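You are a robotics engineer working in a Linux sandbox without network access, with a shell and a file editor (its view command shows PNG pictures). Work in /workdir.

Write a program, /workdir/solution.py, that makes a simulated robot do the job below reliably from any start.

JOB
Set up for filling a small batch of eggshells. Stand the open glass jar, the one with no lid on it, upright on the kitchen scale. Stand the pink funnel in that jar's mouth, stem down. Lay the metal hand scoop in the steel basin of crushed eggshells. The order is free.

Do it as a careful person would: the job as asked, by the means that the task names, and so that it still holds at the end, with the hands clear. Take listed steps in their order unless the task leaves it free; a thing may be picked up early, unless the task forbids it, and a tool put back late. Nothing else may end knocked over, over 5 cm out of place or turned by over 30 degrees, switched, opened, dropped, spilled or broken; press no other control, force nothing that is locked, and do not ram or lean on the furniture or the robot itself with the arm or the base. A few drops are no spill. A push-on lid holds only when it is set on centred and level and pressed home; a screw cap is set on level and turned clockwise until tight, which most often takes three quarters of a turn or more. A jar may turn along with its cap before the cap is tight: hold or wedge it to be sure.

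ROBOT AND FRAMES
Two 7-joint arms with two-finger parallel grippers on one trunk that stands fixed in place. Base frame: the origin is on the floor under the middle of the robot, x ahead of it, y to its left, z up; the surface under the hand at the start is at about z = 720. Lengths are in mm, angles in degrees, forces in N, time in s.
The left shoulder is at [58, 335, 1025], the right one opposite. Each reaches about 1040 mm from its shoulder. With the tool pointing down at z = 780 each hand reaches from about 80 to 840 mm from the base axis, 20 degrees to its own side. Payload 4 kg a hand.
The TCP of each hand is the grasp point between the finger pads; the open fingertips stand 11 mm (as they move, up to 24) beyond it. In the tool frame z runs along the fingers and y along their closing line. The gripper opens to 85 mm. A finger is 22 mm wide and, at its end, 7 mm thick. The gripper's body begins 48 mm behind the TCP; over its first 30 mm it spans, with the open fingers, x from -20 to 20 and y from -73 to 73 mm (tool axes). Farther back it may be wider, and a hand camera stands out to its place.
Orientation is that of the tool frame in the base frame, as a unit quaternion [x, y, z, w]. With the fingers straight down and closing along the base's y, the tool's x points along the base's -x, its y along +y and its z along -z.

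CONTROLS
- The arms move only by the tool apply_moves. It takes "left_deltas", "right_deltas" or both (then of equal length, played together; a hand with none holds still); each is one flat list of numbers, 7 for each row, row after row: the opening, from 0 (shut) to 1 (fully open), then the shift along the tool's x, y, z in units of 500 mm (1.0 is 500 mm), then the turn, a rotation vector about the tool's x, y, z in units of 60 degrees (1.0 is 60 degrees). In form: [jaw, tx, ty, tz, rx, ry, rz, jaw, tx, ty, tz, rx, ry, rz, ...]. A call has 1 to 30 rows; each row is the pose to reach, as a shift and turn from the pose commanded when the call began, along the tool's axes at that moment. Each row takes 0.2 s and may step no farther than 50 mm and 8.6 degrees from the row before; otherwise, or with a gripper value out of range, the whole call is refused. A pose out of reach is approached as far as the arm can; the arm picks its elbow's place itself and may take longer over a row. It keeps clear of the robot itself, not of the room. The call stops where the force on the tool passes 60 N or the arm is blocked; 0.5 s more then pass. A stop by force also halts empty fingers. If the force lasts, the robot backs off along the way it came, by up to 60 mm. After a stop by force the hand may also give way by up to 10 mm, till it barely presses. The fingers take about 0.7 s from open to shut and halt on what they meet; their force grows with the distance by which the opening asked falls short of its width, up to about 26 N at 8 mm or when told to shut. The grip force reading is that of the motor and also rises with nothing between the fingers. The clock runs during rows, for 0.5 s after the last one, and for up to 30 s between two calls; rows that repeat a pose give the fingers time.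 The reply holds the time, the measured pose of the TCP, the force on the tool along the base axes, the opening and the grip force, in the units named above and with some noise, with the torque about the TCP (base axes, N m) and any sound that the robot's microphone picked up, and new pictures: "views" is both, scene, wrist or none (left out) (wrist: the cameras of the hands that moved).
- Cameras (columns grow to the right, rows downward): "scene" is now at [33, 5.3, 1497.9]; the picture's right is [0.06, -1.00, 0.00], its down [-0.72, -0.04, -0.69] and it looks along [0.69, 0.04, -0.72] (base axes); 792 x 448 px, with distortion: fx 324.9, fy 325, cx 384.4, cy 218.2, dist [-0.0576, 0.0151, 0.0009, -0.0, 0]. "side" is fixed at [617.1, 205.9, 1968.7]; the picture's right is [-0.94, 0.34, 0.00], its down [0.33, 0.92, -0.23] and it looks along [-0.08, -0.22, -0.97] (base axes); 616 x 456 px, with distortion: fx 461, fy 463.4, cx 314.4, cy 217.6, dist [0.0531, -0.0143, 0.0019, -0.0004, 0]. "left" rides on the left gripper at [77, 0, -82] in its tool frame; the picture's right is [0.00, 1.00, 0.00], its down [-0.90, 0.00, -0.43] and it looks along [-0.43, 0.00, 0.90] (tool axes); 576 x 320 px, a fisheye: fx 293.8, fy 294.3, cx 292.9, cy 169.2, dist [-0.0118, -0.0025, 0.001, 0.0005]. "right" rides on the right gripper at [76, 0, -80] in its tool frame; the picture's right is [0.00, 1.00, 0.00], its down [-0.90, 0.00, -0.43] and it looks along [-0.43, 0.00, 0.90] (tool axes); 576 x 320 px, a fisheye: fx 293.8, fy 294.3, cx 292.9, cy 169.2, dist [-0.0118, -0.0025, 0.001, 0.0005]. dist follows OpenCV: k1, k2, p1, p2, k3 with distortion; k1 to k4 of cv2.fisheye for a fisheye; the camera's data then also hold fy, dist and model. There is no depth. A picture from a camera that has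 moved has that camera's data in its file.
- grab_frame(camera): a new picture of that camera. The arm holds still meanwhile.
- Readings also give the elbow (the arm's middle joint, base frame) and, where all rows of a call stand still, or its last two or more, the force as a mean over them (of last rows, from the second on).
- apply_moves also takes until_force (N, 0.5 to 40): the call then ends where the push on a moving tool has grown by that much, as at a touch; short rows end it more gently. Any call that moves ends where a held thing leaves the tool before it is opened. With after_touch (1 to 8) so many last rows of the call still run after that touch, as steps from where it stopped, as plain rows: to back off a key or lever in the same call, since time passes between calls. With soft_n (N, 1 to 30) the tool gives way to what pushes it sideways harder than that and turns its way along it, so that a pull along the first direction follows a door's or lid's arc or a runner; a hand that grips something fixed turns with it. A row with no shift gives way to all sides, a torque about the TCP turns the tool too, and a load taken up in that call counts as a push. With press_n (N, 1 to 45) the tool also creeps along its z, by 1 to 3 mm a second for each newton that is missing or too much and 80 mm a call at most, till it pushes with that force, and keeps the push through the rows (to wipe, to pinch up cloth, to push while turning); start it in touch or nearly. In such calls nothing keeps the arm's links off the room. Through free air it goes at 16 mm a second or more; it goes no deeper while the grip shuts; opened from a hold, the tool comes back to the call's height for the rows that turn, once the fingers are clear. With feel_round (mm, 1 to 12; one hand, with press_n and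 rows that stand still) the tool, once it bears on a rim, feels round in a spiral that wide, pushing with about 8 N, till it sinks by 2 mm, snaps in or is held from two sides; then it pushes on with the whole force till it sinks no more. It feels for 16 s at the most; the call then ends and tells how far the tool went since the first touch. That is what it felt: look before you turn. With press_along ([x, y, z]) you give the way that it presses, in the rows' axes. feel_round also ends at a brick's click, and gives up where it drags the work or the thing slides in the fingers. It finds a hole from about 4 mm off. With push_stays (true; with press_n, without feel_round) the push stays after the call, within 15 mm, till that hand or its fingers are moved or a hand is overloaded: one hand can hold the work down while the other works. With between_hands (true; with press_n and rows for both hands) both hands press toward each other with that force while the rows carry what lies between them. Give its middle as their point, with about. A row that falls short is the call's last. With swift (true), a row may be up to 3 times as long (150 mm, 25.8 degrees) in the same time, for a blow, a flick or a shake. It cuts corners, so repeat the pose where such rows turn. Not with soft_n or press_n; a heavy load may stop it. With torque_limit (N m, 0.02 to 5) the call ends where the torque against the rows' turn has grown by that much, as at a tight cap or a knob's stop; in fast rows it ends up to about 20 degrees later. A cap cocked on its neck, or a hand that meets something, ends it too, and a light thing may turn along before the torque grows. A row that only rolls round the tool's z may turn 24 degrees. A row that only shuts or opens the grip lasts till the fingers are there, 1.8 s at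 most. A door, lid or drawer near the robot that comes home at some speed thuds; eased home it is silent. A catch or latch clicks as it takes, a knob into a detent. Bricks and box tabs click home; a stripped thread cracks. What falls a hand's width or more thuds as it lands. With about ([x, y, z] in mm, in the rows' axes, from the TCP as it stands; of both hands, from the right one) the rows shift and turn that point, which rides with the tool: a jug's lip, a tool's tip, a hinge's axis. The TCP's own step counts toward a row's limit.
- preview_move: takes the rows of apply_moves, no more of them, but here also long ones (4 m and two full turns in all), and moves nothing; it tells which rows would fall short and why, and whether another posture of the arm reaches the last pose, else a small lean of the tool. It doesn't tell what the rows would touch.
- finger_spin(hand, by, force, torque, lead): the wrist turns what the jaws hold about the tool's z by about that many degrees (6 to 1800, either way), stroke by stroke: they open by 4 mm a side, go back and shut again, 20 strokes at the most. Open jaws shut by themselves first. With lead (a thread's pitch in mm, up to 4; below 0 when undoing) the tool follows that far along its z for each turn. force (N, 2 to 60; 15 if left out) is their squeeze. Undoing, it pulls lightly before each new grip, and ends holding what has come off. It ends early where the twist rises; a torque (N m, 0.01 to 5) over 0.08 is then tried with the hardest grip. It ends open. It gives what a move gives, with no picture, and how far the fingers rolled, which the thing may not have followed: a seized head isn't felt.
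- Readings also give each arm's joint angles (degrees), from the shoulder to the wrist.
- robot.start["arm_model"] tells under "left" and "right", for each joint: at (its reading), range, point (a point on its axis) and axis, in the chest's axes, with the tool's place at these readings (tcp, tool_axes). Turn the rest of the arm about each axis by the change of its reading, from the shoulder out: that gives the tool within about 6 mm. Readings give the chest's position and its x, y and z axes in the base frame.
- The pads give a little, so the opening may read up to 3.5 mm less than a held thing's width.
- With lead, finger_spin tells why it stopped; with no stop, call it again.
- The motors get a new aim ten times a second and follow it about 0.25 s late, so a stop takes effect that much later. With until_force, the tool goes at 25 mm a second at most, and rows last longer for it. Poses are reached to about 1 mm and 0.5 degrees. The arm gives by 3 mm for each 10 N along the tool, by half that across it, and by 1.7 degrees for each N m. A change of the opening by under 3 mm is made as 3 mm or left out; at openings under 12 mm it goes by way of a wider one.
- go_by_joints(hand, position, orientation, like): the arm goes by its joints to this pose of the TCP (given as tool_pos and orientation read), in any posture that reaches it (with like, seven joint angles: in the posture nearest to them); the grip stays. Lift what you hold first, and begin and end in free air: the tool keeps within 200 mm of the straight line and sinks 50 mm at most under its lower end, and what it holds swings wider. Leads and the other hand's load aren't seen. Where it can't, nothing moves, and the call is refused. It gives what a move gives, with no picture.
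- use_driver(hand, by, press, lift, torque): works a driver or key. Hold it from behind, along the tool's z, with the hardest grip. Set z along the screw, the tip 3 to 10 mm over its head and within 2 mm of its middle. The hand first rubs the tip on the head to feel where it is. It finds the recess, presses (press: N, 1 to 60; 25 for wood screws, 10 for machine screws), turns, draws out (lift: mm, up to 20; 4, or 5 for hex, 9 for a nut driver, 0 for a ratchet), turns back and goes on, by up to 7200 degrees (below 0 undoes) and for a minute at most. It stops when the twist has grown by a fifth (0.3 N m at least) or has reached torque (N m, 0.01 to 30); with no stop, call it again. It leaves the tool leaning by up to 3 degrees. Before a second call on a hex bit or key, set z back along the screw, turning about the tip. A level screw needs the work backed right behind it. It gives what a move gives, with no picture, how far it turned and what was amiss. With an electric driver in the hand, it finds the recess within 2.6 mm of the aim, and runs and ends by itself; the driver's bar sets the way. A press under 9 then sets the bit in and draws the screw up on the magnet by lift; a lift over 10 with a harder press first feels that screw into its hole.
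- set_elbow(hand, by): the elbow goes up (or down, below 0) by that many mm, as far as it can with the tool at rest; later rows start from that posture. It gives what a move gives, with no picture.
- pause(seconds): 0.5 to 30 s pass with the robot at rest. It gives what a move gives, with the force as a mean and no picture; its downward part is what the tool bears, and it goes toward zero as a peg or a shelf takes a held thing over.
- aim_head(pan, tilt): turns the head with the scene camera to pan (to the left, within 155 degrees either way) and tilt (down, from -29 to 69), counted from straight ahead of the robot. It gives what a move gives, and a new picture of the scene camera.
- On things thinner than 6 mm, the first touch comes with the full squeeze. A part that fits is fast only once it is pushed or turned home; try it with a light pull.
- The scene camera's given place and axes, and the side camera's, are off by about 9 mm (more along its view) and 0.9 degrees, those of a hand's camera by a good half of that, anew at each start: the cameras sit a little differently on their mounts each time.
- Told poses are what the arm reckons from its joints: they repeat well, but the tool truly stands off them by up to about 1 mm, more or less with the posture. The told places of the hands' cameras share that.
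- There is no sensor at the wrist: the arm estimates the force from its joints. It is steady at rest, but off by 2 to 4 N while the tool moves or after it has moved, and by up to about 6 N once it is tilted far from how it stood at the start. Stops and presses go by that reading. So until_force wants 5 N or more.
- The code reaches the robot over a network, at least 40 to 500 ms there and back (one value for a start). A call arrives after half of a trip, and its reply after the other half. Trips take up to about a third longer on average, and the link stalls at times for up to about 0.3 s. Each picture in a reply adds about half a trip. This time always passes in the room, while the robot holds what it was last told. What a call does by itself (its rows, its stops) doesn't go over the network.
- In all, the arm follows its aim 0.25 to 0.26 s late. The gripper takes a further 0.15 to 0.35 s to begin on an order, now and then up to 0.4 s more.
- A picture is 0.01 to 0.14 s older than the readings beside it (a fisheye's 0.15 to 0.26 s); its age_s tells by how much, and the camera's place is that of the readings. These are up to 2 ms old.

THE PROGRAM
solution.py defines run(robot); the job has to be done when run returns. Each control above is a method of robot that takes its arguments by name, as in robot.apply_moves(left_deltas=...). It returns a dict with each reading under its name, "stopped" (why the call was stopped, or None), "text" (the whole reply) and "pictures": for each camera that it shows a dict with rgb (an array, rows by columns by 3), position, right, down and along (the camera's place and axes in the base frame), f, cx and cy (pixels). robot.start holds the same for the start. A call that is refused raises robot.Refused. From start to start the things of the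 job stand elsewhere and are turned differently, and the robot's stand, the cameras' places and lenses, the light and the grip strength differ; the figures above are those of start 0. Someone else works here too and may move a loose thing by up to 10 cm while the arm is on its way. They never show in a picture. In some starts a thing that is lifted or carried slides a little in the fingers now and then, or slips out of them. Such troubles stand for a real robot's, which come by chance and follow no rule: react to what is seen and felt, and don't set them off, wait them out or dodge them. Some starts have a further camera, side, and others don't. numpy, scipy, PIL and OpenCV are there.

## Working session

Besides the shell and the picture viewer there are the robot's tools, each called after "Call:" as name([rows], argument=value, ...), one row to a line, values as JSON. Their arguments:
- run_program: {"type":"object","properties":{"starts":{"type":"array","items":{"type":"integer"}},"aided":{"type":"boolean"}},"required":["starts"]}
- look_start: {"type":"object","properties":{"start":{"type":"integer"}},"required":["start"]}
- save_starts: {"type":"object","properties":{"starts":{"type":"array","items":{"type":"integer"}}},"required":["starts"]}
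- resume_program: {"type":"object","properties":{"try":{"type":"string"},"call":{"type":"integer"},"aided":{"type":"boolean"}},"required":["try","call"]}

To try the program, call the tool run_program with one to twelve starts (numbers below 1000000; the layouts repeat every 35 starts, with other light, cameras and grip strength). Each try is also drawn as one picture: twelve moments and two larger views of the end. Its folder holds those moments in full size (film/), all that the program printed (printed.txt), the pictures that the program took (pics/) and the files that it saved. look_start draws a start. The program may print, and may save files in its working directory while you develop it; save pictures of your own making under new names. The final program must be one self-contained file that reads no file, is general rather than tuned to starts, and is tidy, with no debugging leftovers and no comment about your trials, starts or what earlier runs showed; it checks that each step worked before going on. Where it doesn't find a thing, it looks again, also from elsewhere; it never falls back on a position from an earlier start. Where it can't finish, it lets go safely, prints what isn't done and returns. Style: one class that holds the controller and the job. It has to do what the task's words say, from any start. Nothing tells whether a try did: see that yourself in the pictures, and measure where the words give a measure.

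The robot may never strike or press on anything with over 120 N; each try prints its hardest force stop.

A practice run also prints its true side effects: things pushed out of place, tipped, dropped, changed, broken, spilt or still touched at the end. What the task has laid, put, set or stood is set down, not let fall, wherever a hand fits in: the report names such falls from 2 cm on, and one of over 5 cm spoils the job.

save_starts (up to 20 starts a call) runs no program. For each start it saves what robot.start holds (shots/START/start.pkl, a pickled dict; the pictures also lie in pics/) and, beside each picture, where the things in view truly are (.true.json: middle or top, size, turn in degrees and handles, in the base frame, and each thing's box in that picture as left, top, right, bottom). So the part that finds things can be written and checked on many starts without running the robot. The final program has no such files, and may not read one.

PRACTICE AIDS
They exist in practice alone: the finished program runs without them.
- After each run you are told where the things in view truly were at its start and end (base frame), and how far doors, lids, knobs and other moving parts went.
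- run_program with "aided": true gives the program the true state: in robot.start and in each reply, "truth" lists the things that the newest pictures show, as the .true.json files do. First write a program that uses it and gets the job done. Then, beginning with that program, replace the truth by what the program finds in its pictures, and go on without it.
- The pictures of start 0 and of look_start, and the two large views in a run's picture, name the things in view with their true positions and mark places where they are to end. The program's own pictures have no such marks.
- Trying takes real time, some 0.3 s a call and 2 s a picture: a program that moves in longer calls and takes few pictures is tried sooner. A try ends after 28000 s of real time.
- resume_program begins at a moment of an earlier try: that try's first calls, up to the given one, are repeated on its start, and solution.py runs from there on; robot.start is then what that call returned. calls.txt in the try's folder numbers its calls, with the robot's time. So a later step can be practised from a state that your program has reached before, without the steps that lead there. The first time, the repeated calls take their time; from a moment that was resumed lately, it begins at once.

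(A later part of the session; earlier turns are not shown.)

```bash
cd /workdir && ls && ls dev runs && cat dev/a2.py
```

```text
dev
m0.png
m12.png
m16.png
m4.png
m8.png
pics
runs
shots
solution.py
start0
tools_dump.py
v.png
z.png
dev:
a1.py
a2.py
base.py
calib.py
cam.py
e1.py
e2.py
e3.py
he.py
kin.py
mont.py
sum.py
t.py

runs:
003_start0
004_start11
005_start9
006_start0
006_start1
006_start2
006_start3
007_start10
007_start12
007_start13
007_start4
007_start5
007_start6
007_start7
007_start8
008_start14
008_start15
008_start16
008_start17
008_start18
008_start19
008_start20
008_start21
008_start24
008_start25
008_start27
008_start29
import numpy as np, pickle
from scipy.spatial.transform import Rotation as Rot
import builtins
_f=open('dbg.txt','w')
def print(*a): builtins.print(*a,file=_f,flush=True)
UP=np.array([0,0,1.0])
def rz(a): return Rot.from_euler('z',a,degrees=True).as_matrix()
def ry(a): return Rot.from_euler('y',a,degrees=True).as_matrix()
def aim(heading,lean=0): return rz(heading)@np.diag([1.0,-1,-1])@ry(lean)
def way(a): return np.array([np.cos(np.radians(a)),np.sin(np.radians(a)),0])
def az(v): return np.degrees(np.arctan2(v[1],v[0]))
def wrap(a): return (a+180)%360-180
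SH={'left':np.array([60,335,1025.]),'right':np.array([60,-335,1025.])}
def posture(h,p,R):
    w=p-309.5*R[:,2]-SH[h]; d=np.linalg.norm(w); a,b=420.7,314.4
    j4=np.degrees(np.arccos(np.clip((d*d-a*a-b*b)/(2*a*b),-1,1)))
    j2=np.degrees(np.arccos(w[2]/d)-np.arccos(np.clip((d*d+a*a-b*b)/(2*a*d),-1,1)))
    M=(rz(az(w))@ry(j2+j4)).T@R@np.diag([-1.,-1,1])
    j5,j6,j7=Rot.from_matrix(M).as_euler('ZYZ',degrees=True)
    s=1 if h=='left' else -1
    return np.array([-s*az(w),j2,0,j4,s*j5,j6,s*j7]),d
def strain(h,p,R):
    q,d=posture(h,p,R)
    return max((d-660)/62,(330-d)/65,(q[5]-95)/17,(35-q[5])/20,(abs(q[6])-130)/35,(abs(q[4])-45)/35,0)
class B:
    def __init__(s,robot):
        s.r=robot; s.now={}; s.jaw={'left':1.0,'right':1.0}; s.truth={}; s.take(robot.start)
    def take(s,r,tag=''):
        s.now.update(r)
        for t in r.get('truth',[]): s.truth[t['name']]=t
        if r.get('pictures'):
            s.__dict__.setdefault('log',[]).append(({c:{k:v for k,v in p.items() if k!='rgb'} for c,p in r['pictures'].items()},dict(s.truth),{k:v for k,v in s.now.items() if k not in('pictures','truth')})); pickle.dump(s.log,open('log.pkl','wb'))
        extra=[l for l in r.get('text','').splitlines() if not l.startswith(('left_','right_','time','chest','head','taken','stopped in','left joints','right joints'))]
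        if extra: print('TEXT',extra)
        return r
    def pose(s,h):
        return np.array(s.now[h+'_tool_pos']),Rot.from_quat(s.now[h+'_orientation']).as_matrix()
    def move(s,h,p,R=None,jaw=None,step=45,turn=8,tag='',**kw):
        p0,R0=s.pose(h); p=np.array(p,float); R=R0 if R is None else R
        if jaw is not None: s.jaw[h]=jaw
        def head(p,R):
            a=az(p-309.5*R[:,2]-SH[h]); return a+wrap(az(R[:,1])+90-a)
        h0,h1=head(p0,R0),head(p,R); A=rz(-h0)@R0; w=Rot.from_matrix(A.T@rz(-h1)@R).as_rotvec()
        n=int(np.ceil(max(np.linalg.norm(p-p0)/step,np.hypot(h1-h0,np.degrees(np.linalg.norm(w)))/turn,.5)))
        path=[(p0+(p-p0)*t,rz(h0+(h1-h0)*t)@A@Rot.from_rotvec(w*t).as_matrix()) for t in np.arange(1,n+1)/n]
        m=30 if abs(h1-h0)<150 else 18
        for k in range(0,n,m):
            p0,R0=s.pose(h)
            rows=[x for q,Q in path[k:k+m] for x in (s.jaw[h],*(R0.T@(q-p0)/500),*(Rot.from_matrix(R0.T@Q).as_rotvec(degrees=True)/60))]
            r=s.take(s.r.apply_moves(**{h+'_deltas':[float(x) for x in rows]},**kw))
            if r['stopped']: break
        q,Q=s.pose(h)
        print(tag,h[0],'t',r['time'],'to',p.round(0),'err',(q-p).round(1),round(np.degrees(Rot.from_matrix(R.T@Q).magnitude()),1),'F',r[h+'_wrist_force'],'open',r[h+'_opening'],r[h+'_grasp_force'],'J',np.round(r[h+'_joint angles']).astype(int),r['stopped'],r.get('sound',''))
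        return r
    def grip(s,h,jaw,n=5,**kw):
        s.jaw[h]=jaw
        r=s.take(s.r.apply_moves(**{h+'_deltas':[jaw,0,0,0,0,0,0]*n},**kw))
        print('grip',h,jaw,'open',r[h+'_opening'],r[h+'_grasp_force'],'F',r[h+'_wrist_force'],r['stopped']); return r
    def snap(s,c): return s.take(s.r.grab_frame(camera=c))
    def tell(s,n,h=None):
        t=s.truth[n]; rel=''
        if h: p,R=s.pose(h); rel=(R.T@(t['centre']-p)).round()
        print('   TRUTH',n,t['centre'],'yaw',t['yaw'],'tilt',t['tilt'],t['foot_top_z'],rel); return np.array(t['centre'],float)
    def home(s,h):
        y=1 if h=='left' else -1; p=np.array([330,450*y,1100.]); R=aim(az(p-SH[h]))
        s.take(s.r.go_by_joints(hand=h,position=list(p),orientation=list(Rot.from_matrix(R).as_quat()),like=[float(x) for x in posture(h,p,R)[0]]))
        print(h,s.now[h+'_joint angles'],s.now['time'])
    def park(s,h):
        y=1 if h=='left' else -1; p=np.array([330,450*y,1100.]); s.move(h,p,aim(az(p-SH[h])),jaw=1)
def run(robot):
    b=B(robot); b.home('right'); b.home('left'); b.take(robot.aim_head(pan=0,tilt=52))
    J,F,S='strained jar','funnel','hand scoop'
    h='right'
    def lean(p): return float(np.clip((np.hypot(*(p-SH[h])[:2])-480)/8,0,25))
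    pan=np.array(b.truth['kitchen scale pan']['top'])
    b.move(h,[pan[0]-30,pan[1],1010],aim(0,15)); b.snap(h)
    for z in (1000,935,900,900):
        jar=b.tell(J); L=lean(jar); R=aim(az(jar-SH[h]),L)
        b.move(h,[jar[0],jar[1],z],R); b.snap(h)
    jar=b.tell(J)
    zg=864+12*np.cos(np.radians(L))+2*np.sin(np.radians(L))
    b.move(h,[jar[0],jar[1],zg]-4*np.sin(np.radians(L))*way(az(jar-SH[h])),R,until_force=6,step=4); b.grip(h,0); b.snap(h); b.tell(J,h)
    p=b.pose(h)[0]
    b.move(h,p+[0,0,40],step=10,tag='lift'); b.snap(h); b.tell(J,h)
    if p[0]>pan[0]: b.move(h,[pan[0],p[1],zg+40],step=20,tag='carry'); b.tell(J,h)
    R2=aim(az(pan-SH[h]),L)
    b.move(h,[pan[0],pan[1],zg+40],R2,step=20,tag='carry'); b.snap(h); b.snap('scene'); b.tell(J,h); print(b.truth['kitchen scale pan'])
    b.move(h,[pan[0],pan[1],zg+10],R2,until_force=5,step=2,tag='set'); b.tell(J,h)
    b.grip(h,1); b.move(h,[pan[0],pan[1],960],step=15); b.snap(h); jar=b.tell(J)
    # funnel
    for z in (1040,970,950):
        t=b.truth[F]; fun=b.tell(F)-12*way(t['yaw']); a=az(fun-SH[h]); g=fun-66*way(a); R=aim(a-90)
        b.move(h,[g[0],g[1],z],R,jaw=.3); b.snap(h)
    b.tell(F)
    b.move(h,[g[0],g[1],912],R,until_force=6,step=4); b.tell(F); b.grip(h,0); b.snap(h); b.tell(F,h)
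    b.move(h,[g[0],g[1],1030],R,step=12,tag='lift'); b.snap(h); b.tell(F,h); b.tell('measuring jug')
    a2=az(jar-SH[h]); g2=jar-66*way(a2); R2=aim(a2-90)
    b.move(h,[*(g+.3*(g2-g))[:2],1060],R,step=15,tag='carry'); b.snap('scene'); b.tell(F,h)
    b.move(h,[g2[0],g2[1],1060],R2,step=15,tag='carry'); b.snap(h); b.snap('scene'); b.tell(F,h); b.tell(J)
    b.move(h,[g2[0],g2[1],990],R2,step=10,until_force=6); b.tell(F,h)
    b.move(h,[g2[0],g2[1],935],R2,step=2,until_force=5,tag='set'); b.snap(h); b.tell(F,h); b.tell(J)
    b.grip(h,.25); b.tell(F); p=b.pose(h)[0]
    b.move(h,p+[0,0,50],step=10); b.snap(h); b.tell(F)
    b.move(h,[jar[0]-40,jar[1]-20,1060],aim(a2,25),jaw=1); b.snap(h); b.tell(F); b.park(h)
    # scoop
    RAD,OFF=(76,48); print('RAD',RAD,OFF)
    h='left'
    bas=np.array(b.truth['steel basin']['centre']); ab=az(bas-SH[h])
    for z in (1000,900,820,790):
        c=b.tell(S); y=b.truth[S]['yaw']; g=c+42*way(y); best=None
        for flip in (0,180):
          for L in (0,10,20):
            for d,sd in [(d,sd) for d in range(-30,61,15) for sd in (-1,1)]:
                R=aim(y+180+flip,L*(-1 if flip else 1)); y2=ab+180+d+90*sd; R2=rz(y2-y)@R; g2=bas+RAD*way(ab+180+d)+OFF*way(y2)
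                st=max(strain(h,np.r_[g[:2],747],R),strain(h,np.r_[g[:2],900],R),strain(h,np.r_[g2[:2],800],R2),strain(h,np.r_[g2[:2],880],R2))
                cost=st**2+L/60+abs(d)/300
                if best is None or cost<best[0]: best=(cost,R,R2,g2,flip,L,d,st)
        _,R,R2,g2=best[:4]; print(best[4:])
        b.move(h,[g[0],g[1],z],R,jaw=1 if z>850 else .6); b.snap(h)
    b.tell(S)
    b.move(h,[g[0],g[1],749],R,until_force=6,step=4); b.grip(h,0); b.snap(h); b.tell(S,h)
    b.move(h,[g[0],g[1],780],R,step=10,tag='lift'); b.tell(S,h)
    b.move(h,[g[0],g[1],920],R,step=20,tag='lift'); b.snap(h); b.tell(S,h)
    m=(g+g2)/2
    b.move(h,[m[0]-20,m[1],920],R2,step=20,turn=6,tag='carry'); b.tell(S,h)
    b.move(h,[g2[0],g2[1],890],R2,step=20,tag='carry'); b.snap(h); b.snap('scene'); b.tell(S,h); b.tell('steel basin')
    b.move(h,[g2[0],g2[1],860],R2,step=10,until_force=6); b.tell(S,h)
    b.move(h,[g2[0],g2[1],800],R2,step=2,until_force=5,tag='set'); b.tell(S,h)
    b.grip(h,.5); b.tell(S); b.move(h,[g2[0],g2[1],890],R2,step=15); b.snap(h); b.tell(S)
    b.move(h,[bas[0]-100,bas[1],980],aim(ab,25),jaw=1); b.snap(h)
    b.park(h); b.snap('scene'); b.tell(J);b.tell(F);b.tell(S)
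```

```bash
cd /workdir && cat dev/cam.py dev/calib.py dev/t.py dev/mont.py tools_dump.py dev/sum.py
```

```text
import numpy as np, cv2, json
def load(path):
    c=json.load(open(path[:-4]+'.json')); c={k:(np.array(v) if isinstance(v,list) else v) for k,v in c.items()}
    c['rgb']=cv2.imread(path)[:,:,::-1].copy(); return c
def project(c,P):
    P=np.asarray(P,float); d=P-c['position']; x=d@c['right']; y=d@c['down']; z=d@c['along']; k=c['dist']
    if c['model']=='fisheye':
        r=np.hypot(x,y)+1e-9; t=np.arctan2(r,z); t2=t*t; s=t*(1+t2*(k[0]+t2*(k[1]+t2*(k[2]+t2*k[3]))))/r; u=x*s; v=y*s
    else:
        a=x/z;b=y/z;r2=a*a+b*b;s=1+r2*(k[0]+r2*(k[1]+r2*k[4])); u=a*s+2*k[2]*a*b+k[3]*(r2+2*a*a); v=b*s+k[2]*(r2+2*b*b)+2*k[3]*a*b
    return np.stack([c['cx']+c['f']*u,c['cy']+c['fy']*v],-1)
def ortho(c,o,ex,ey,w,h,res):
    gx,gy=np.meshgrid((np.arange(w)-w/2)*res,(np.arange(h)-h/2)*res)
    P=np.array(o)+gx[...,None]*np.array(ex)+gy[...,None]*np.array(ey)
    uv=project(c,P).astype(np.float32)
    return cv2.remap(np.ascontiguousarray(c['rgb'][:,:,::-1]),uv[...,0],uv[...,1],cv2.INTER_CUBIC)
def grid(im,res,step=10):
    im=im.copy();h,w=im.shape[:2];o=im.copy()
    for k in range(-40,41):
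        col=(255,0,0) if k%5==0 else (0,255,0)
        x=int(w/2+k*step/res);y=int(h/2+k*step/res)
        cv2.line(o,(x,0),(x,h),col,1);cv2.line(o,(0,y),(w,y),col,1)
    return cv2.addWeighted(im,.75,o,.25,0)
from cam import *
from scipy.spatial.transform import Rotation as Rot
from scipy.ndimage import map_coordinates
from scipy.optimize import least_squares
def toolcam(c,p,R):
    d=dict(c); d['position']=R.T@(c['position']-p)
    for k in('right','down','along'): d[k]=R.T@c[k]
    return d
def shifted(c,v):
    d=dict(c); Q=Rot.from_rotvec(v[3:],degrees=True).as_matrix(); d['position']=c['position']+v[:3]
    for k in('right','down','along'): d[k]=Q@c[k]
    return d
def pad_edges(half=42.8,tip=10,w=9.6,th=7):
    P=[];T=[]
    for s in(-1,1):
        C=np.array([[w,s*(half+th),tip],[w,s*half,tip],[-w,s*half,tip],[-w,s*half,tip-30]])
        for a,b,n in zip(C[:-1],C[1:],(6,10,10)):
            for t in np.linspace(.2,.8,n): P.append(a+(b-a)*t); T.append((b-a)/np.linalg.norm(b-a)*s)
    return np.array(P),np.array(T)
def calibrate(c,gray,**kw):
    P,T=pad_edges(**kw)
    g=cv2.GaussianBlur(gray.astype(np.float32),(0,0),.7)
    uv=project(c,P); t=project(c,P+T*.1)-uv; t/=np.linalg.norm(t,axis=1)[:,None]; N=np.c_[t[:,1],-t[:,0]]*-1
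    L=np.log(cv2.GaussianBlur(g,(0,0),1.0)+25)
    r=np.arange(-15,15.1,1); D=np.stack(np.meshgrid(r,r,r),-1).reshape(-1,3)
    U=project(c,P[None]-D[:,None]); 
    at=lambda im,U: map_coordinates(im,[U[...,1],U[...,0]],order=1,mode='nearest')
    sc=np.clip(at(L,U+2*N)-at(L,U-2*N),-.3,.6).mean(1)
    v=np.r_[D[sc.argmax()],0,0,0]
    for reach in(4,2.5):
        uv=project(shifted(c,v),P); k=np.arange(-reach,reach+.01,.25)
        S=uv[:,None]+k[None,:,None]*N[:,None]
        d=at(g,S+.5*N[:,None])-at(g,S-.5*N[:,None]); j=d.argmax(1); ok=(d.max(1)>6)&(j>0)&(j<len(k)-1)
        Q=S[np.arange(len(P)),j]
        f=lambda v:np.r_[((project(shifted(c,v),P)-Q)*N).sum(1)[ok]/.5,v[:3]/6,v[3:]/.4]
        v=least_squares(f,v,loss='soft_l1').x
    res=((project(shifted(c,v),P)-Q)*N).sum(1); res[~ok]=np.nan
    return v,res,sc.max()
if __name__=='__main__':
    import pickle; from mont import mont
    np.set_printoptions(precision=1,suppress=True,linewidth=170)
    V=[];RS=[];ims=[]
    for s in range(35):
        st=pickle.load(open(f'../shots/{s}/start.pkl','rb'))
        for h in('left','right'):
            c=toolcam(st['pictures'][h],np.array(st[h+'_tool_pos']),Rot.from_quat(st[h+'_orientation']).as_matrix())
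            v,res,sc=calibrate(c,c['rgb'].max(2)); V.append(v);RS.append(res)
            if s<6:
                print(s,h,v,round(np.sqrt(np.nanmean(res**2)),2),round(sc,2),np.isnan(res).sum())
                im=cv2.resize(c['rgb'][:,:,::-1],None,fx=3,fy=3,interpolation=cv2.INTER_CUBIC)
                for u in project(shifted(c,v),pad_edges()[0]): cv2.circle(im,(int(u[0]*3+1.5),int(u[1]*3+1.5)),1,(0,255,0),-1)
                if s<2: ims.append(im[580:,400:1300])
    V=np.array(V);print(V.mean(0),V.std(0),np.abs(V).max(0));print(np.nanmean(RS,0)); print(np.sqrt(np.nanmean(np.square(RS),1)))
    mont(ims,'../v.png',2)
from he import *
import glob
def calibrated(run,start,h):
    st=pickle.load(open(f'../shots/{start}/start.pkl','rb'))
    c0=toolcam(st['pictures'][h],np.array(st[h+'_tool_pos']),Rot.from_quat(st[h+'_orientation']).as_matrix())
    v=calibrate(c0,c0['rgb'].max(2))[0]; C0=np.c_[c0['right'],c0['down'],c0['along']]; out={}
    for f in sorted(glob.glob(f'../runs/{run}/pics/*_{h}.png')):
        c=load(f);R=np.c_[c['right'],c['down'],c['along']]@C0.T; c['position']=c['position']+R@v[:3]; C=R@Rot.from_rotvec(v[3:],degrees=True).as_matrix()@C0
        c['right'],c['down'],c['along']=C.T; out[f.split('/')[-1][:3]]=c
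    return out
if __name__=='__main__':
    cs=calibrated('003_start0',0,'left')
    st=pickle.load(open(f'../shots/0/start.pkl','rb'))
    # plane sweep between two views
    A,Bc=cs['034'],cs['029']
    best=[]
    zs=np.arange(780,870,2.)
    for z in zs:
        a=cv2.cvtColor(ortho(A,[800,200,z],[1,0,0],[0,1,0],200,200,2),6).astype(np.float32);b=cv2.cvtColor(ortho(Bc,[800,200,z],[1,0,0],[0,1,0],200,200,2),6).astype(np.float32)
        n=lambda x:(lambda d:d/np.sqrt(cv2.GaussianBlur(d*d,(0,0),5)+4))(cv2.GaussianBlur(x,(0,0),1)-cv2.GaussianBlur(x,(0,0),4))
        best.append(cv2.GaussianBlur(n(a)*n(b),(0,0),6))
    best=np.array(best);Z=zs[best.argmax(0)]
    print(Z[30:171:10,30:171:10].astype(int))
import sys,cv2,numpy as np
def mont(ims,out,cols=3,scale=1.0,labels=None):
    ims=[cv2.imread(i) if isinstance(i,str) else i for i in ims]
    ims=[cv2.resize(i,None,fx=scale,fy=scale,interpolation=cv2.INTER_CUBIC if scale>1 else cv2.INTER_AREA) for i in ims]
    h=max(i.shape[0] for i in ims); w=max(i.shape[1] for i in ims)
    rows=(len(ims)+cols-1)//cols
    M=np.zeros((rows*h,cols*w,3),np.uint8)
    for k,i in enumerate(ims):
        M[k//cols*h:k//cols*h+i.shape[0],k%cols*w:k%cols*w+i.shape[1]]=i
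        if labels: cv2.putText(M,str(labels[k]),(k%cols*w+3,k//cols*h+14),0,0.5,(0,255,0),1)
    cv2.imwrite(out,M)
if __name__=='__main__':
    mont(sys.argv[4:],sys.argv[1],int(sys.argv[2]),float(sys.argv[3]),[s.split('/')[-1] for s in sys.argv[4:]])
import json,glob,pickle,sys
def truth(s):
    th={}
    for f in glob.glob(f'shots/{s}/pics/*.true.json'):
        for t in json.load(open(f))['things']: th[t['name']]=t
    return th
if __name__=='__main__':
  for s in range(int(sys.argv[1]),int(sys.argv[2])):
    th=truth(s)
    st=pickle.load(open(f'shots/{s}/start.pkl','rb'))
    g=lambda n,k='centre':[int(v) for v in th[n][k][:2]] if n in th else None
    print(s,len(st['pictures']),'jar',g('strained jar'),'scoop',g('hand scoop'),th['hand scoop']['yaw'],'pan',g('kitchen scale pan','top'),'fun',g('funnel'),th['funnel']['yaw'],'bas',g('steel basin'),'z',th['strained jar']['foot_top_z'],[n for n in th if n not in ('strained jar','hand scoop','kitchen scale pan','funnel','steel basin','measuring jug','kitchen scale','kitchen scale tare button')])
import re,sys
for d in sys.argv[1:]:
    L=open(d+'/dbg.txt').read().splitlines(); print('==',d,[l for l in L if l.startswith('TEXT')])
    for n in ('strained jar','funnel','hand scoop'):
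        o=[];last=None
        for l in L:
            m=re.match(r'\s+TRUTH '+n+r' \[(.*?)\] yaw (\S+) tilt (\S+) \[.*?\] ?(.*)',l)
            if m:
                v=[int(float(x)) for x in re.findall(r'-?\d+\.?\d*',m[4] or m[1])]+[int(m[3])]
                if last is None or max(abs(a-b) for a,b in zip(v,last))>3: o.append(','.join(map(str,v))); last=v
        print(' ',n[:6],*o)
```

```bash
cd /workdir && ls runs/008_start19 runs/008_start19/pics | head -100; grep -v "^ *$" runs/008_start19/dbg.txt | tail -45 | cut -c1-220
```

```text
runs/008_start19:
calls.txt
dbg.txt
film
film.png
log.pkl
pics
printed.txt
solution.py

runs/008_start19/pics:
000_left.json
000_left.png
000_right.json
000_right.png
000_scene.json
000_scene.png
000_side.json
000_side.png
005_scene.json
005_scene.png
007_right.json
007_right.png
010_right.json
010_right.png
012_right.json
012_right.png
014_right.json
014_right.png
016_right.json
016_right.png
020_right.json
020_right.png
022_right.json
022_right.png
026_right.json
026_right.png
027_scene.json
027_scene.png
032_right.json
032_right.png
034_right.json
034_right.png
037_right.json
037_right.png
039_right.json
039_right.png
043_right.json
043_right.png
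045_right.json
045_right.png
047_scene.json
047_scene.png
049_right.json
049_right.png
050_scene.json
050_scene.png
054_right.json
054_right.png
057_right.json
057_right.png
060_right.json
060_right.png
063_left.json
063_left.png
066_left.json
066_left.png
068_left.json
068_left.png
070_left.json
070_left.png
074_left.json
074_left.png
078_left.json
078_left.png
082_left.json
082_left.png
083_scene.json
083_scene.png
090_left.json
090_left.png
093_left.json
093_left.png
095_scene.json
095_scene.png
   TRUTH funnel [541.0, -114.0, 888.0] yaw -115.0 tilt 3 [813.0, 964.0] 
 r t 74.0 to [ 489. -128. 1017.] err [ 0.  -0.3  0.1] 0.0 F [1.0, -0.5, -1.3] open 20.8 0.0 J [ 21  24  -6  81   3  75 -92] None 
   TRUTH funnel [541.0, -114.0, 888.0] yaw -115.0 tilt 3 [813.0, 964.0] 
 r t 77.2 to [ 509. -120. 1060.] err [ 0.3  0.  -0.2] 0.3 F [0.0, 1.5, 0.9] open 85.2 0.0 J [  2  11 -28  99   8  46  -6] None 
   TRUTH funnel [541.0, -114.0, 888.0] yaw -115.0 tilt 3 [813.0, 964.0] 
 r t 79.8 to [ 330. -450. 1100.] err [-1.6  0.1 -0.2] 0.5 F [-0.8, 0.5, 1.3] open 85.2 0.0 J [-24  -2   0  99   0  84   1] None 
RAD 76 48
   TRUTH hand scoop [339.0, 332.0, 741.0] yaw -146.0 tilt 0 [720.0, 761.0] 
(0, 0, 0, np.float64(1.6947152737519644))
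 l t 81.4 to [ 304.  309. 1000.] err [-0.8  0.1 -0.6] 0.3 F [0.7, -1.1, 1.5] open 85.2 0.0 J [-17  -5 -20 120  -2  65 -36] None 
   TRUTH hand scoop [339.0, 332.0, 741.0] yaw -146.0 tilt 0 [720.0, 761.0] 
(0, 0, 0, np.float64(1.6947152737519644))
 l t 82.8 to [304. 309. 900.] err [ 1.3 -0.8  0.7] 0.1 F [0.5, -2.2, 1.2] open 85.2 0.0 J [-14   6 -21 132   3  42 -43] None 
   TRUTH hand scoop [339.0, 332.0, 741.0] yaw -146.0 tilt 0 [720.0, 761.0] 
(0, 0, 0, np.float64(1.6947152737519644))
 l t 84.5 to [304. 309. 820.] err [-0.2 -0.  -0.5] 0.2 F [-1.8, -0.6, 1.3] open 51.2 0.1 J [ -8  20 -15 140  14  21 -54] None 
   TRUTH hand scoop [339.0, 332.0, 741.0] yaw -146.0 tilt 0 [720.0, 761.0] 
(0, 0, 0, np.float64(1.6947152737519644))
 l t 85.5 to [304. 309. 790.] err [ 0.3 -0.  -0.3] 0.2 F [-1.2, -0.6, 1.2] open 51.2 0.0 J [ -3  26 -10 142  18  13 -57] None 
   TRUTH hand scoop [339.0, 332.0, 741.0] yaw -146.0 tilt 0 [720.0, 761.0] 
 l t 88.5 to [304. 309. 749.] err [0.1 0.8 0.3] 0.3 F [0.2, -0.1, 1.0] open 51.2 0.0 J [  4  34  -1 144  20   2 -59] None 
grip left 0 open 17.2 20.9 F [0.2, 0.0, 1.1] None
   TRUTH hand scoop [337.0, 335.0, 740.0] yaw -144.0 tilt 4 [716.0, 765.0] [41. -3. 10.]
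lift l t 92.2 to [304. 309. 780.] err [ 0.3 -0.4  0.2] 0.2 F [-0.9, -0.2, -1.4] open 17.2 20.9 J [ -1  28  -7 143  18  10 -57] None 
   TRUTH hand scoop [337.0, 333.0, 771.0] yaw -145.0 tilt 4 [747.0, 795.0] [41. -3.  9.]
lift l t 94.2 to [304. 309. 920.] err [-0.6 -0.5 -0.2] 0.2 F [-2.2, -0.5, -1.8] open 17.2 20.8 J [-18   3 -23 130   2  47 -40] None 
   TRUTH hand scoop [336.0, 333.0, 910.0] yaw -145.0 tilt 4 [886.0, 934.0] [41. -3. 10.]
carry l t 96.6 to [474. 285. 920.] err [-108.3   15.1   -0.4] 86.3 F [-0.7, -0.2, 0.4] open 0.0 12.1 J [-18  12 -28 121   8  48   1] stopped in row 9 (left hand): the held thing left the tool; the commanded pose is now t
   TRUTH hand scoop [368.0, 294.0, 741.0] yaw 175.0 tilt 23 [707.0, 775.0] [  4.   6. 179.]
carry l t 100.6 to [685. 262. 890.] err [-0.  -0.7  0. ] 0.5 F [-1.2, -0.2, 0.1] open 0.0 12.1 J [ -8  57 -39  54  32  79  78] None 
   TRUTH hand scoop [369.0, 294.0, 741.0] yaw 175.0 tilt 21 [709.0, 774.0] [ 28. 315. 151.]
   TRUTH steel basin [750.0, 200.0, 773.0] yaw -90.0 tilt 0 [720.0, 826.0] 
 l t 102.7 to [685. 262. 860.] err [-0.   0.7  0. ] 0.5 F [0.3, 0.0, 1.6] open 0.0 11.9 J [ -9  58 -38  58  33  74  77] None 
   TRUTH hand scoop [369.0, 294.0, 741.0] yaw 175.0 tilt 21 [709.0, 774.0] [ 30. 316. 118.]
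set l t 110.1 to [685. 262. 800.] err [ 0.6 -0.4  0.4] 0.4 F [-1.5, -1.0, 2.2] open 0.0 11.9 J [ -8  62 -36  60  35  68  75] None 
   TRUTH hand scoop [369.0, 294.0, 741.0] yaw 175.0 tilt 21 [709.0, 774.0] [ 28. 316.  60.]
grip left 0.5 open 42.0 0.1 F [-2.1, -1.1, 1.1] None
   TRUTH hand scoop [369.0, 294.0, 741.0] yaw 175.0 tilt 21 [709.0, 774.0] 
 l t 114.3 to [685. 262. 890.] err [ 0.8 -0.3  0. ] 0.4 F [-0.4, 0.5, -0.9] open 43.2 0.0 J [ -9  56 -40  55  33  78  78] None 
   TRUTH hand scoop [369.0, 294.0, 741.0] yaw 175.0 tilt 21 [709.0, 774.0] 
 l t 117.4 to [650. 200. 980.] err [ 0.2 -0.3 -0.3] 0.5 F [0.2, -0.6, -0.1] open 85.2 0.0 J [  0  29 -19  88  16  40 -14] None 
 l t 120.3 to [ 330.  450. 1100.] err [-0.4 -0.8  2. ] 0.4 F [0.5, -0.1, 1.5] open 85.2 0.1 J [-28  -2  -4  98   0  84   1] None 
   TRUTH strained jar [547.0, -102.0, 817.0] yaw 12.0 tilt 0 [738.0, 896.0] 
   TRUTH funnel [541.0, -114.0, 888.0] yaw -115.0 tilt 3 [813.0, 964.0] 
   TRUTH hand scoop [369.0, 294.0, 741.0] yaw 175.0 tilt 21 [709.0, 774.0] 
```

View /workdir/start0/pics/000_scene.png

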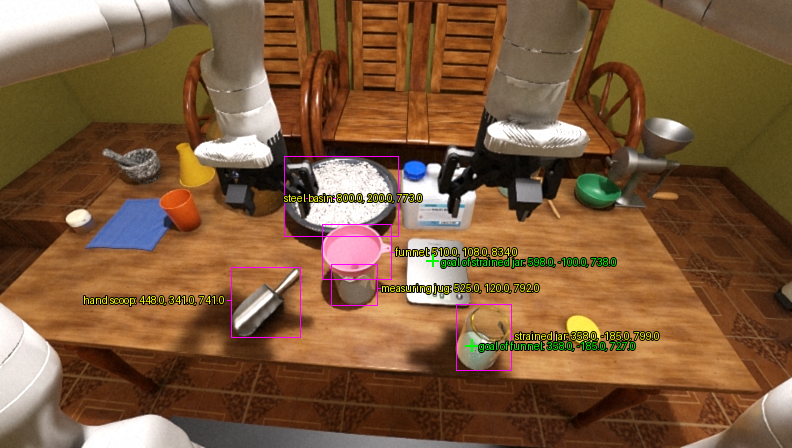

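```bash
cd /workdir && cat runs/008_start19/printed.txt | tail -8; for s in 29 21 24; do echo == $s; grep -n -A14 "grip left 0 " runs/008_start$s/dbg.txt | cut -c1-260 | head -14; done; python3 dev/mont.py v.png 2 1.0 runs/008_start{14,15,16,17,18,19}/pics/005_scene.png
```

```text
== 29
72:grip left 0 open 17.3 30.3 F [0.0, 1.0, 0.2] None
73-   TRUTH hand scoop [352.0, 554.0, 740.0] yaw -173.0 tilt 3 [717.0, 764.0] [42. -2.  9.]
74-lift l t 91.5 to [310. 548. 780.] err [0.1 0.4 0.1] 0.2 F [-0.7, 1.6, -0.2] open 0.0 24.1 J [-38  32   5 128  -6  21  42] stopped in row 4 (left hand): the held thing left the tool; the commanded pose is now the measured one 
75-   TRUTH hand scoop [349.0, 556.0, 741.0] yaw -174.0 tilt 1 [720.0, 762.0] [39. -4. 39.]
76-lift l t 93.5 to [310. 548. 920.] err [-0.5  0.4  0.8] 0.2 F [1.3, 1.9, 0.2] open 0.0 24.7 J [-35  13   8 118  -2  49  38] None 
77-   TRUTH hand scoop [349.0, 556.0, 741.0] yaw -174.0 tilt 0 [720.0, 761.0] [ 40.  -4. 180.]
78-carry l t 97.8 to [475. 427. 920.] err [ 0.4 -0.8 -0.5] 0.4 F [0.3, 1.4, -0.7] open 0.0 24.0 J [-26  25 -18 100   9  56 101] None 
79-   TRUTH hand scoop [349.0, 556.0, 741.0] yaw -174.0 tilt 0 [720.0, 761.0] [-114.  141.  179.]
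80-carry l t 100.8 to [680. 307. 890.] err [-0.   1.   0.5] 0.3 F [1.2, 1.6, -0.2] open 0.0 24.1 J [ -5  51 -16  58  13  73  88] None 
81-   TRUTH hand scoop [349.0, 556.0, 741.0] yaw -174.0 tilt 0 [720.0, 761.0] [-208.  359.  148.]
82-   TRUTH steel basin [750.0, 250.0, 773.0] yaw -90.0 tilt 0 [720.0, 826.0] 
83- l t 103.0 to [680. 307. 860.] err [ 0.8 -0.2  0. ] 0.5 F [-1.2, 2.0, -0.5] open 0.0 24.1 J [ -5  53 -16  60  14  69  87] None 
84-   TRUTH hand scoop [349.0, 556.0, 741.0] yaw -174.0 tilt 0 [720.0, 761.0] [-204.  362.  119.]
85-set l t 110.5 to [680. 307. 800.] err [-0.2  0.1  0.7] 0.3 F [0.0, 2.7, 2.8] open 0.0 24.5 J [ -5  57 -15  63  14  62  86] None 
== 21
74:grip left 0 open 0.0 18.7 F [1.3, 0.8, 5.0] None
75-   TRUTH hand scoop [396.0, 350.0, 746.0] yaw -122.0 tilt 45 [702.0, 791.0] [-17.  29.   4.]
76-lift l t 109.2 to [379. 380. 780.] err [-0.1  0.1 -1.2] 0.4 F [2.2, -0.6, -0.3] open 0.0 19.0 J [ -9  31   0 129   1  19 -50] None 
77-   TRUTH hand scoop [411.0, 342.0, 741.0] yaw -122.0 tilt 1 [719.0, 762.0] [-16.  47.  38.]
78-lift l t 111.7 to [379. 380. 920.] err [0.1 0.2 0.6] 0.4 F [1.5, 0.7, 0.3] open 0.0 18.8 J [-11  12  -2 119   0  49 -50] None 
79-   TRUTH hand scoop [412.0, 342.0, 741.0] yaw -122.0 tilt 0 [720.0, 761.0] [-15.  48. 180.]
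80-carry l t 119.4 to [539. 297. 920.] err [-0.4  0.1 -0.5] 0.4 F [1.1, 0.7, 0.8] open 0.0 18.9 J [-20  35 -38  90  24  63  80] None 
81-   TRUTH hand scoop [412.0, 342.0, 741.0] yaw -122.0 tilt 0 [720.0, 761.0] [-12. 134. 178.]
82-carry l t 122.4 to [738. 215. 890.] err [-0.5  0.  -0.2] 0.2 F [0.7, 2.5, -1.0] open 0.0 18.3 J [  3  65 -31  30  28  89  86] None 
83-   TRUTH hand scoop [412.0, 342.0, 741.0] yaw -122.0 tilt 0 [720.0, 761.0] [-43. 346. 150.]
84-   TRUTH steel basin [800.0, 150.0, 773.0] yaw -90.0 tilt 0 [720.0, 826.0] 
85- l t 125.3 to [738. 215. 860.] err [0.6 0.5 0. ] 0.4 F [0.3, -0.4, 0.4] open 0.0 19.1 J [  2  66 -31  33  28  85  85] None 
86-   TRUTH hand scoop [412.0, 342.0, 741.0] yaw -122.0 tilt 0 [720.0, 761.0] [-46. 347. 120.]
87-set l t 133.1 to [738. 215. 800.] err [-0.2  0.2  0. ] 0.2 F [1.8, -1.1, 4.4] open 0.0 18.7 J [  1  69 -30  39  28  77  84] None 
== 24
74:grip left 0 open 0.0 17.2 F [-1.1, -1.2, 1.6] None
75-   TRUTH hand scoop [431.0, 518.0, 741.0] yaw 12.0 tilt 0 [720.0, 761.0] [ -6. -19.  27.]
76-lift l t 91.2 to [445. 501. 780.] err [-0.6 -0.4 -0.9] 0.5 F [-0.2, 0.5, 1.4] open 0.0 16.9 J [-22  42   2 101   1  46   9] None 
77-   TRUTH hand scoop [431.0, 518.0, 741.0] yaw 12.0 tilt 0 [720.0, 761.0] [ -3. -19.  39.]
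78-lift l t 93.4 to [445. 501. 920.] err [0.6 0.9 0.8] 0.1 F [-3.0, -0.5, 0.5] open 0.0 17.0 J [-22  30   2  92   1  68  10] None 
79-   TRUTH hand scoop [431.0, 518.0, 741.0] yaw 12.0 tilt 0 [720.0, 761.0] [ 21. -19. 179.]
80-carry l t 96.6 to [543. 404. 920.] err [-0.1 -0.4 -0.5] 0.1 F [-1.4, -0.4, 1.7] open 0.0 17.0 J [ -6  34  14  86 -18  67 -57] None 
81-   TRUTH hand scoop [431.0, 518.0, 741.0] yaw 12.0 tilt 0 [720.0, 761.0] [ 129. -124.  159.]
82-carry l t 99.0 to [680. 307. 890.] err [ 0.4 -0.   0.6] 0.3 F [-1.6, -0.7, 0.7] open 0.0 17.4 J [  3  52  14  56 -21  77 -71] None 
83-   TRUTH hand scoop [431.0, 518.0, 741.0] yaw 12.0 tilt 0 [720.0, 761.0] [ 202. -274.  118.]
84-   TRUTH steel basin [750.0, 250.0, 773.0] yaw -90.0 tilt 0 [720.0, 826.0] 
85- l t 101.1 to [680. 307. 860.] err [-0.1  0.4 -0.5] 0.5 F [-1.9, -1.3, 2.2] open 0.0 17.6 J [  3  53  13  60 -22  72 -70] None 
86-   TRUTH hand scoop [431.0, 518.0, 741.0] yaw 12.0 tilt 0 [720.0, 761.0] [ 198. -273.   84.]
87-set l t 107.7 to [680. 307. 800.] err [-0.   0.3  1.7] 0.2 F [-1.6, -0.2, 6.2] open 0.0 17.6 J [  3  57  12  62 -22  66 -68] None 
```

View /workdir/v.png

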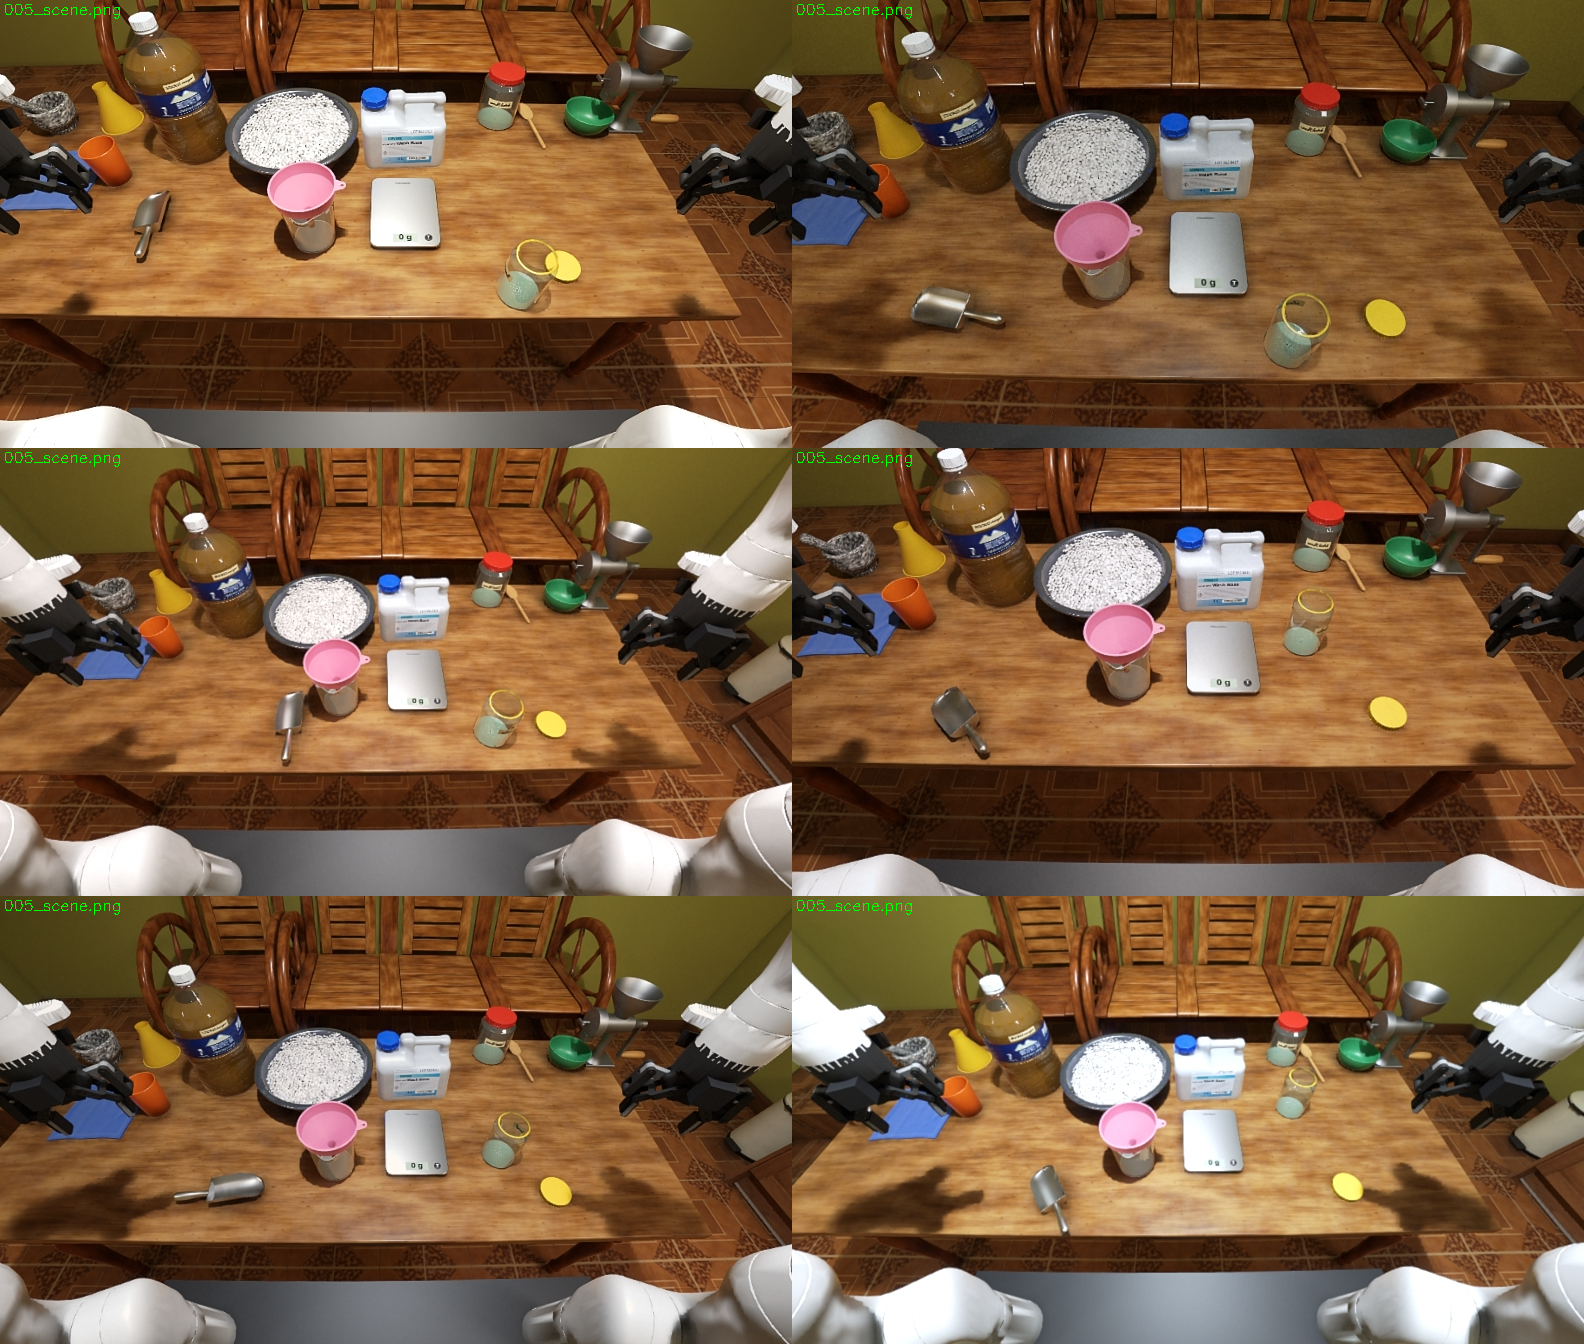

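```bash
cd /workdir && python3 dev/mont.py v.png 3 0.9 runs/008_start{14,15,16,17,19}/pics/{010,012,016}_right.png
```

```text
[ WARN:0@0.029] global loadsave.cpp:275 findDecoder imread_('runs/008_start14/pics/016_right.png'): can't open/read file: check file path/integrity
[ WARN:0@0.068] global loadsave.cpp:275 findDecoder imread_('runs/008_start16/pics/016_right.png'): can't open/read file: check file path/integrity
Traceback (most recent call last):
  File "/workdir/dev/mont.py", line 13, in <module>
    mont(sys.argv[4:],sys.argv[1],int(sys.argv[2]),float(sys.argv[3]),[s.split('/')[-1] for s in sys.argv[4:]])
    ~~~~^^^^^^^^^^^^^^^^^^^^^^^^^^^^^^^^^^^^^^^^^^^^^^^^^^^^^^^^^^^^^^^^^^^^^^^^^^^^^^^^^^^^^^^^^^^^^^^^^^^^^^^
  File "/workdir/dev/mont.py", line 4, in mont
    ims=[cv2.resize(i,None,fx=scale,fy=scale,interpolation=cv2.INTER_CUBIC if scale>1 else cv2.INTER_AREA) for i in ims]
         ~~~~~~~~~~^^^^^^^^^^^^^^^^^^^^^^^^^^^^^^^^^^^^^^^^^^^^^^^^^^^^^^^^^^^^^^^^^^^^^^^^^^^^^^^^^^^^^^^
cv2.error: OpenCV(4.12.0) /io/opencv/modules/imgproc/src/resize.cpp:4208: error: (-215:Assertion failed) !ssize.empty() in function 'resize'
```

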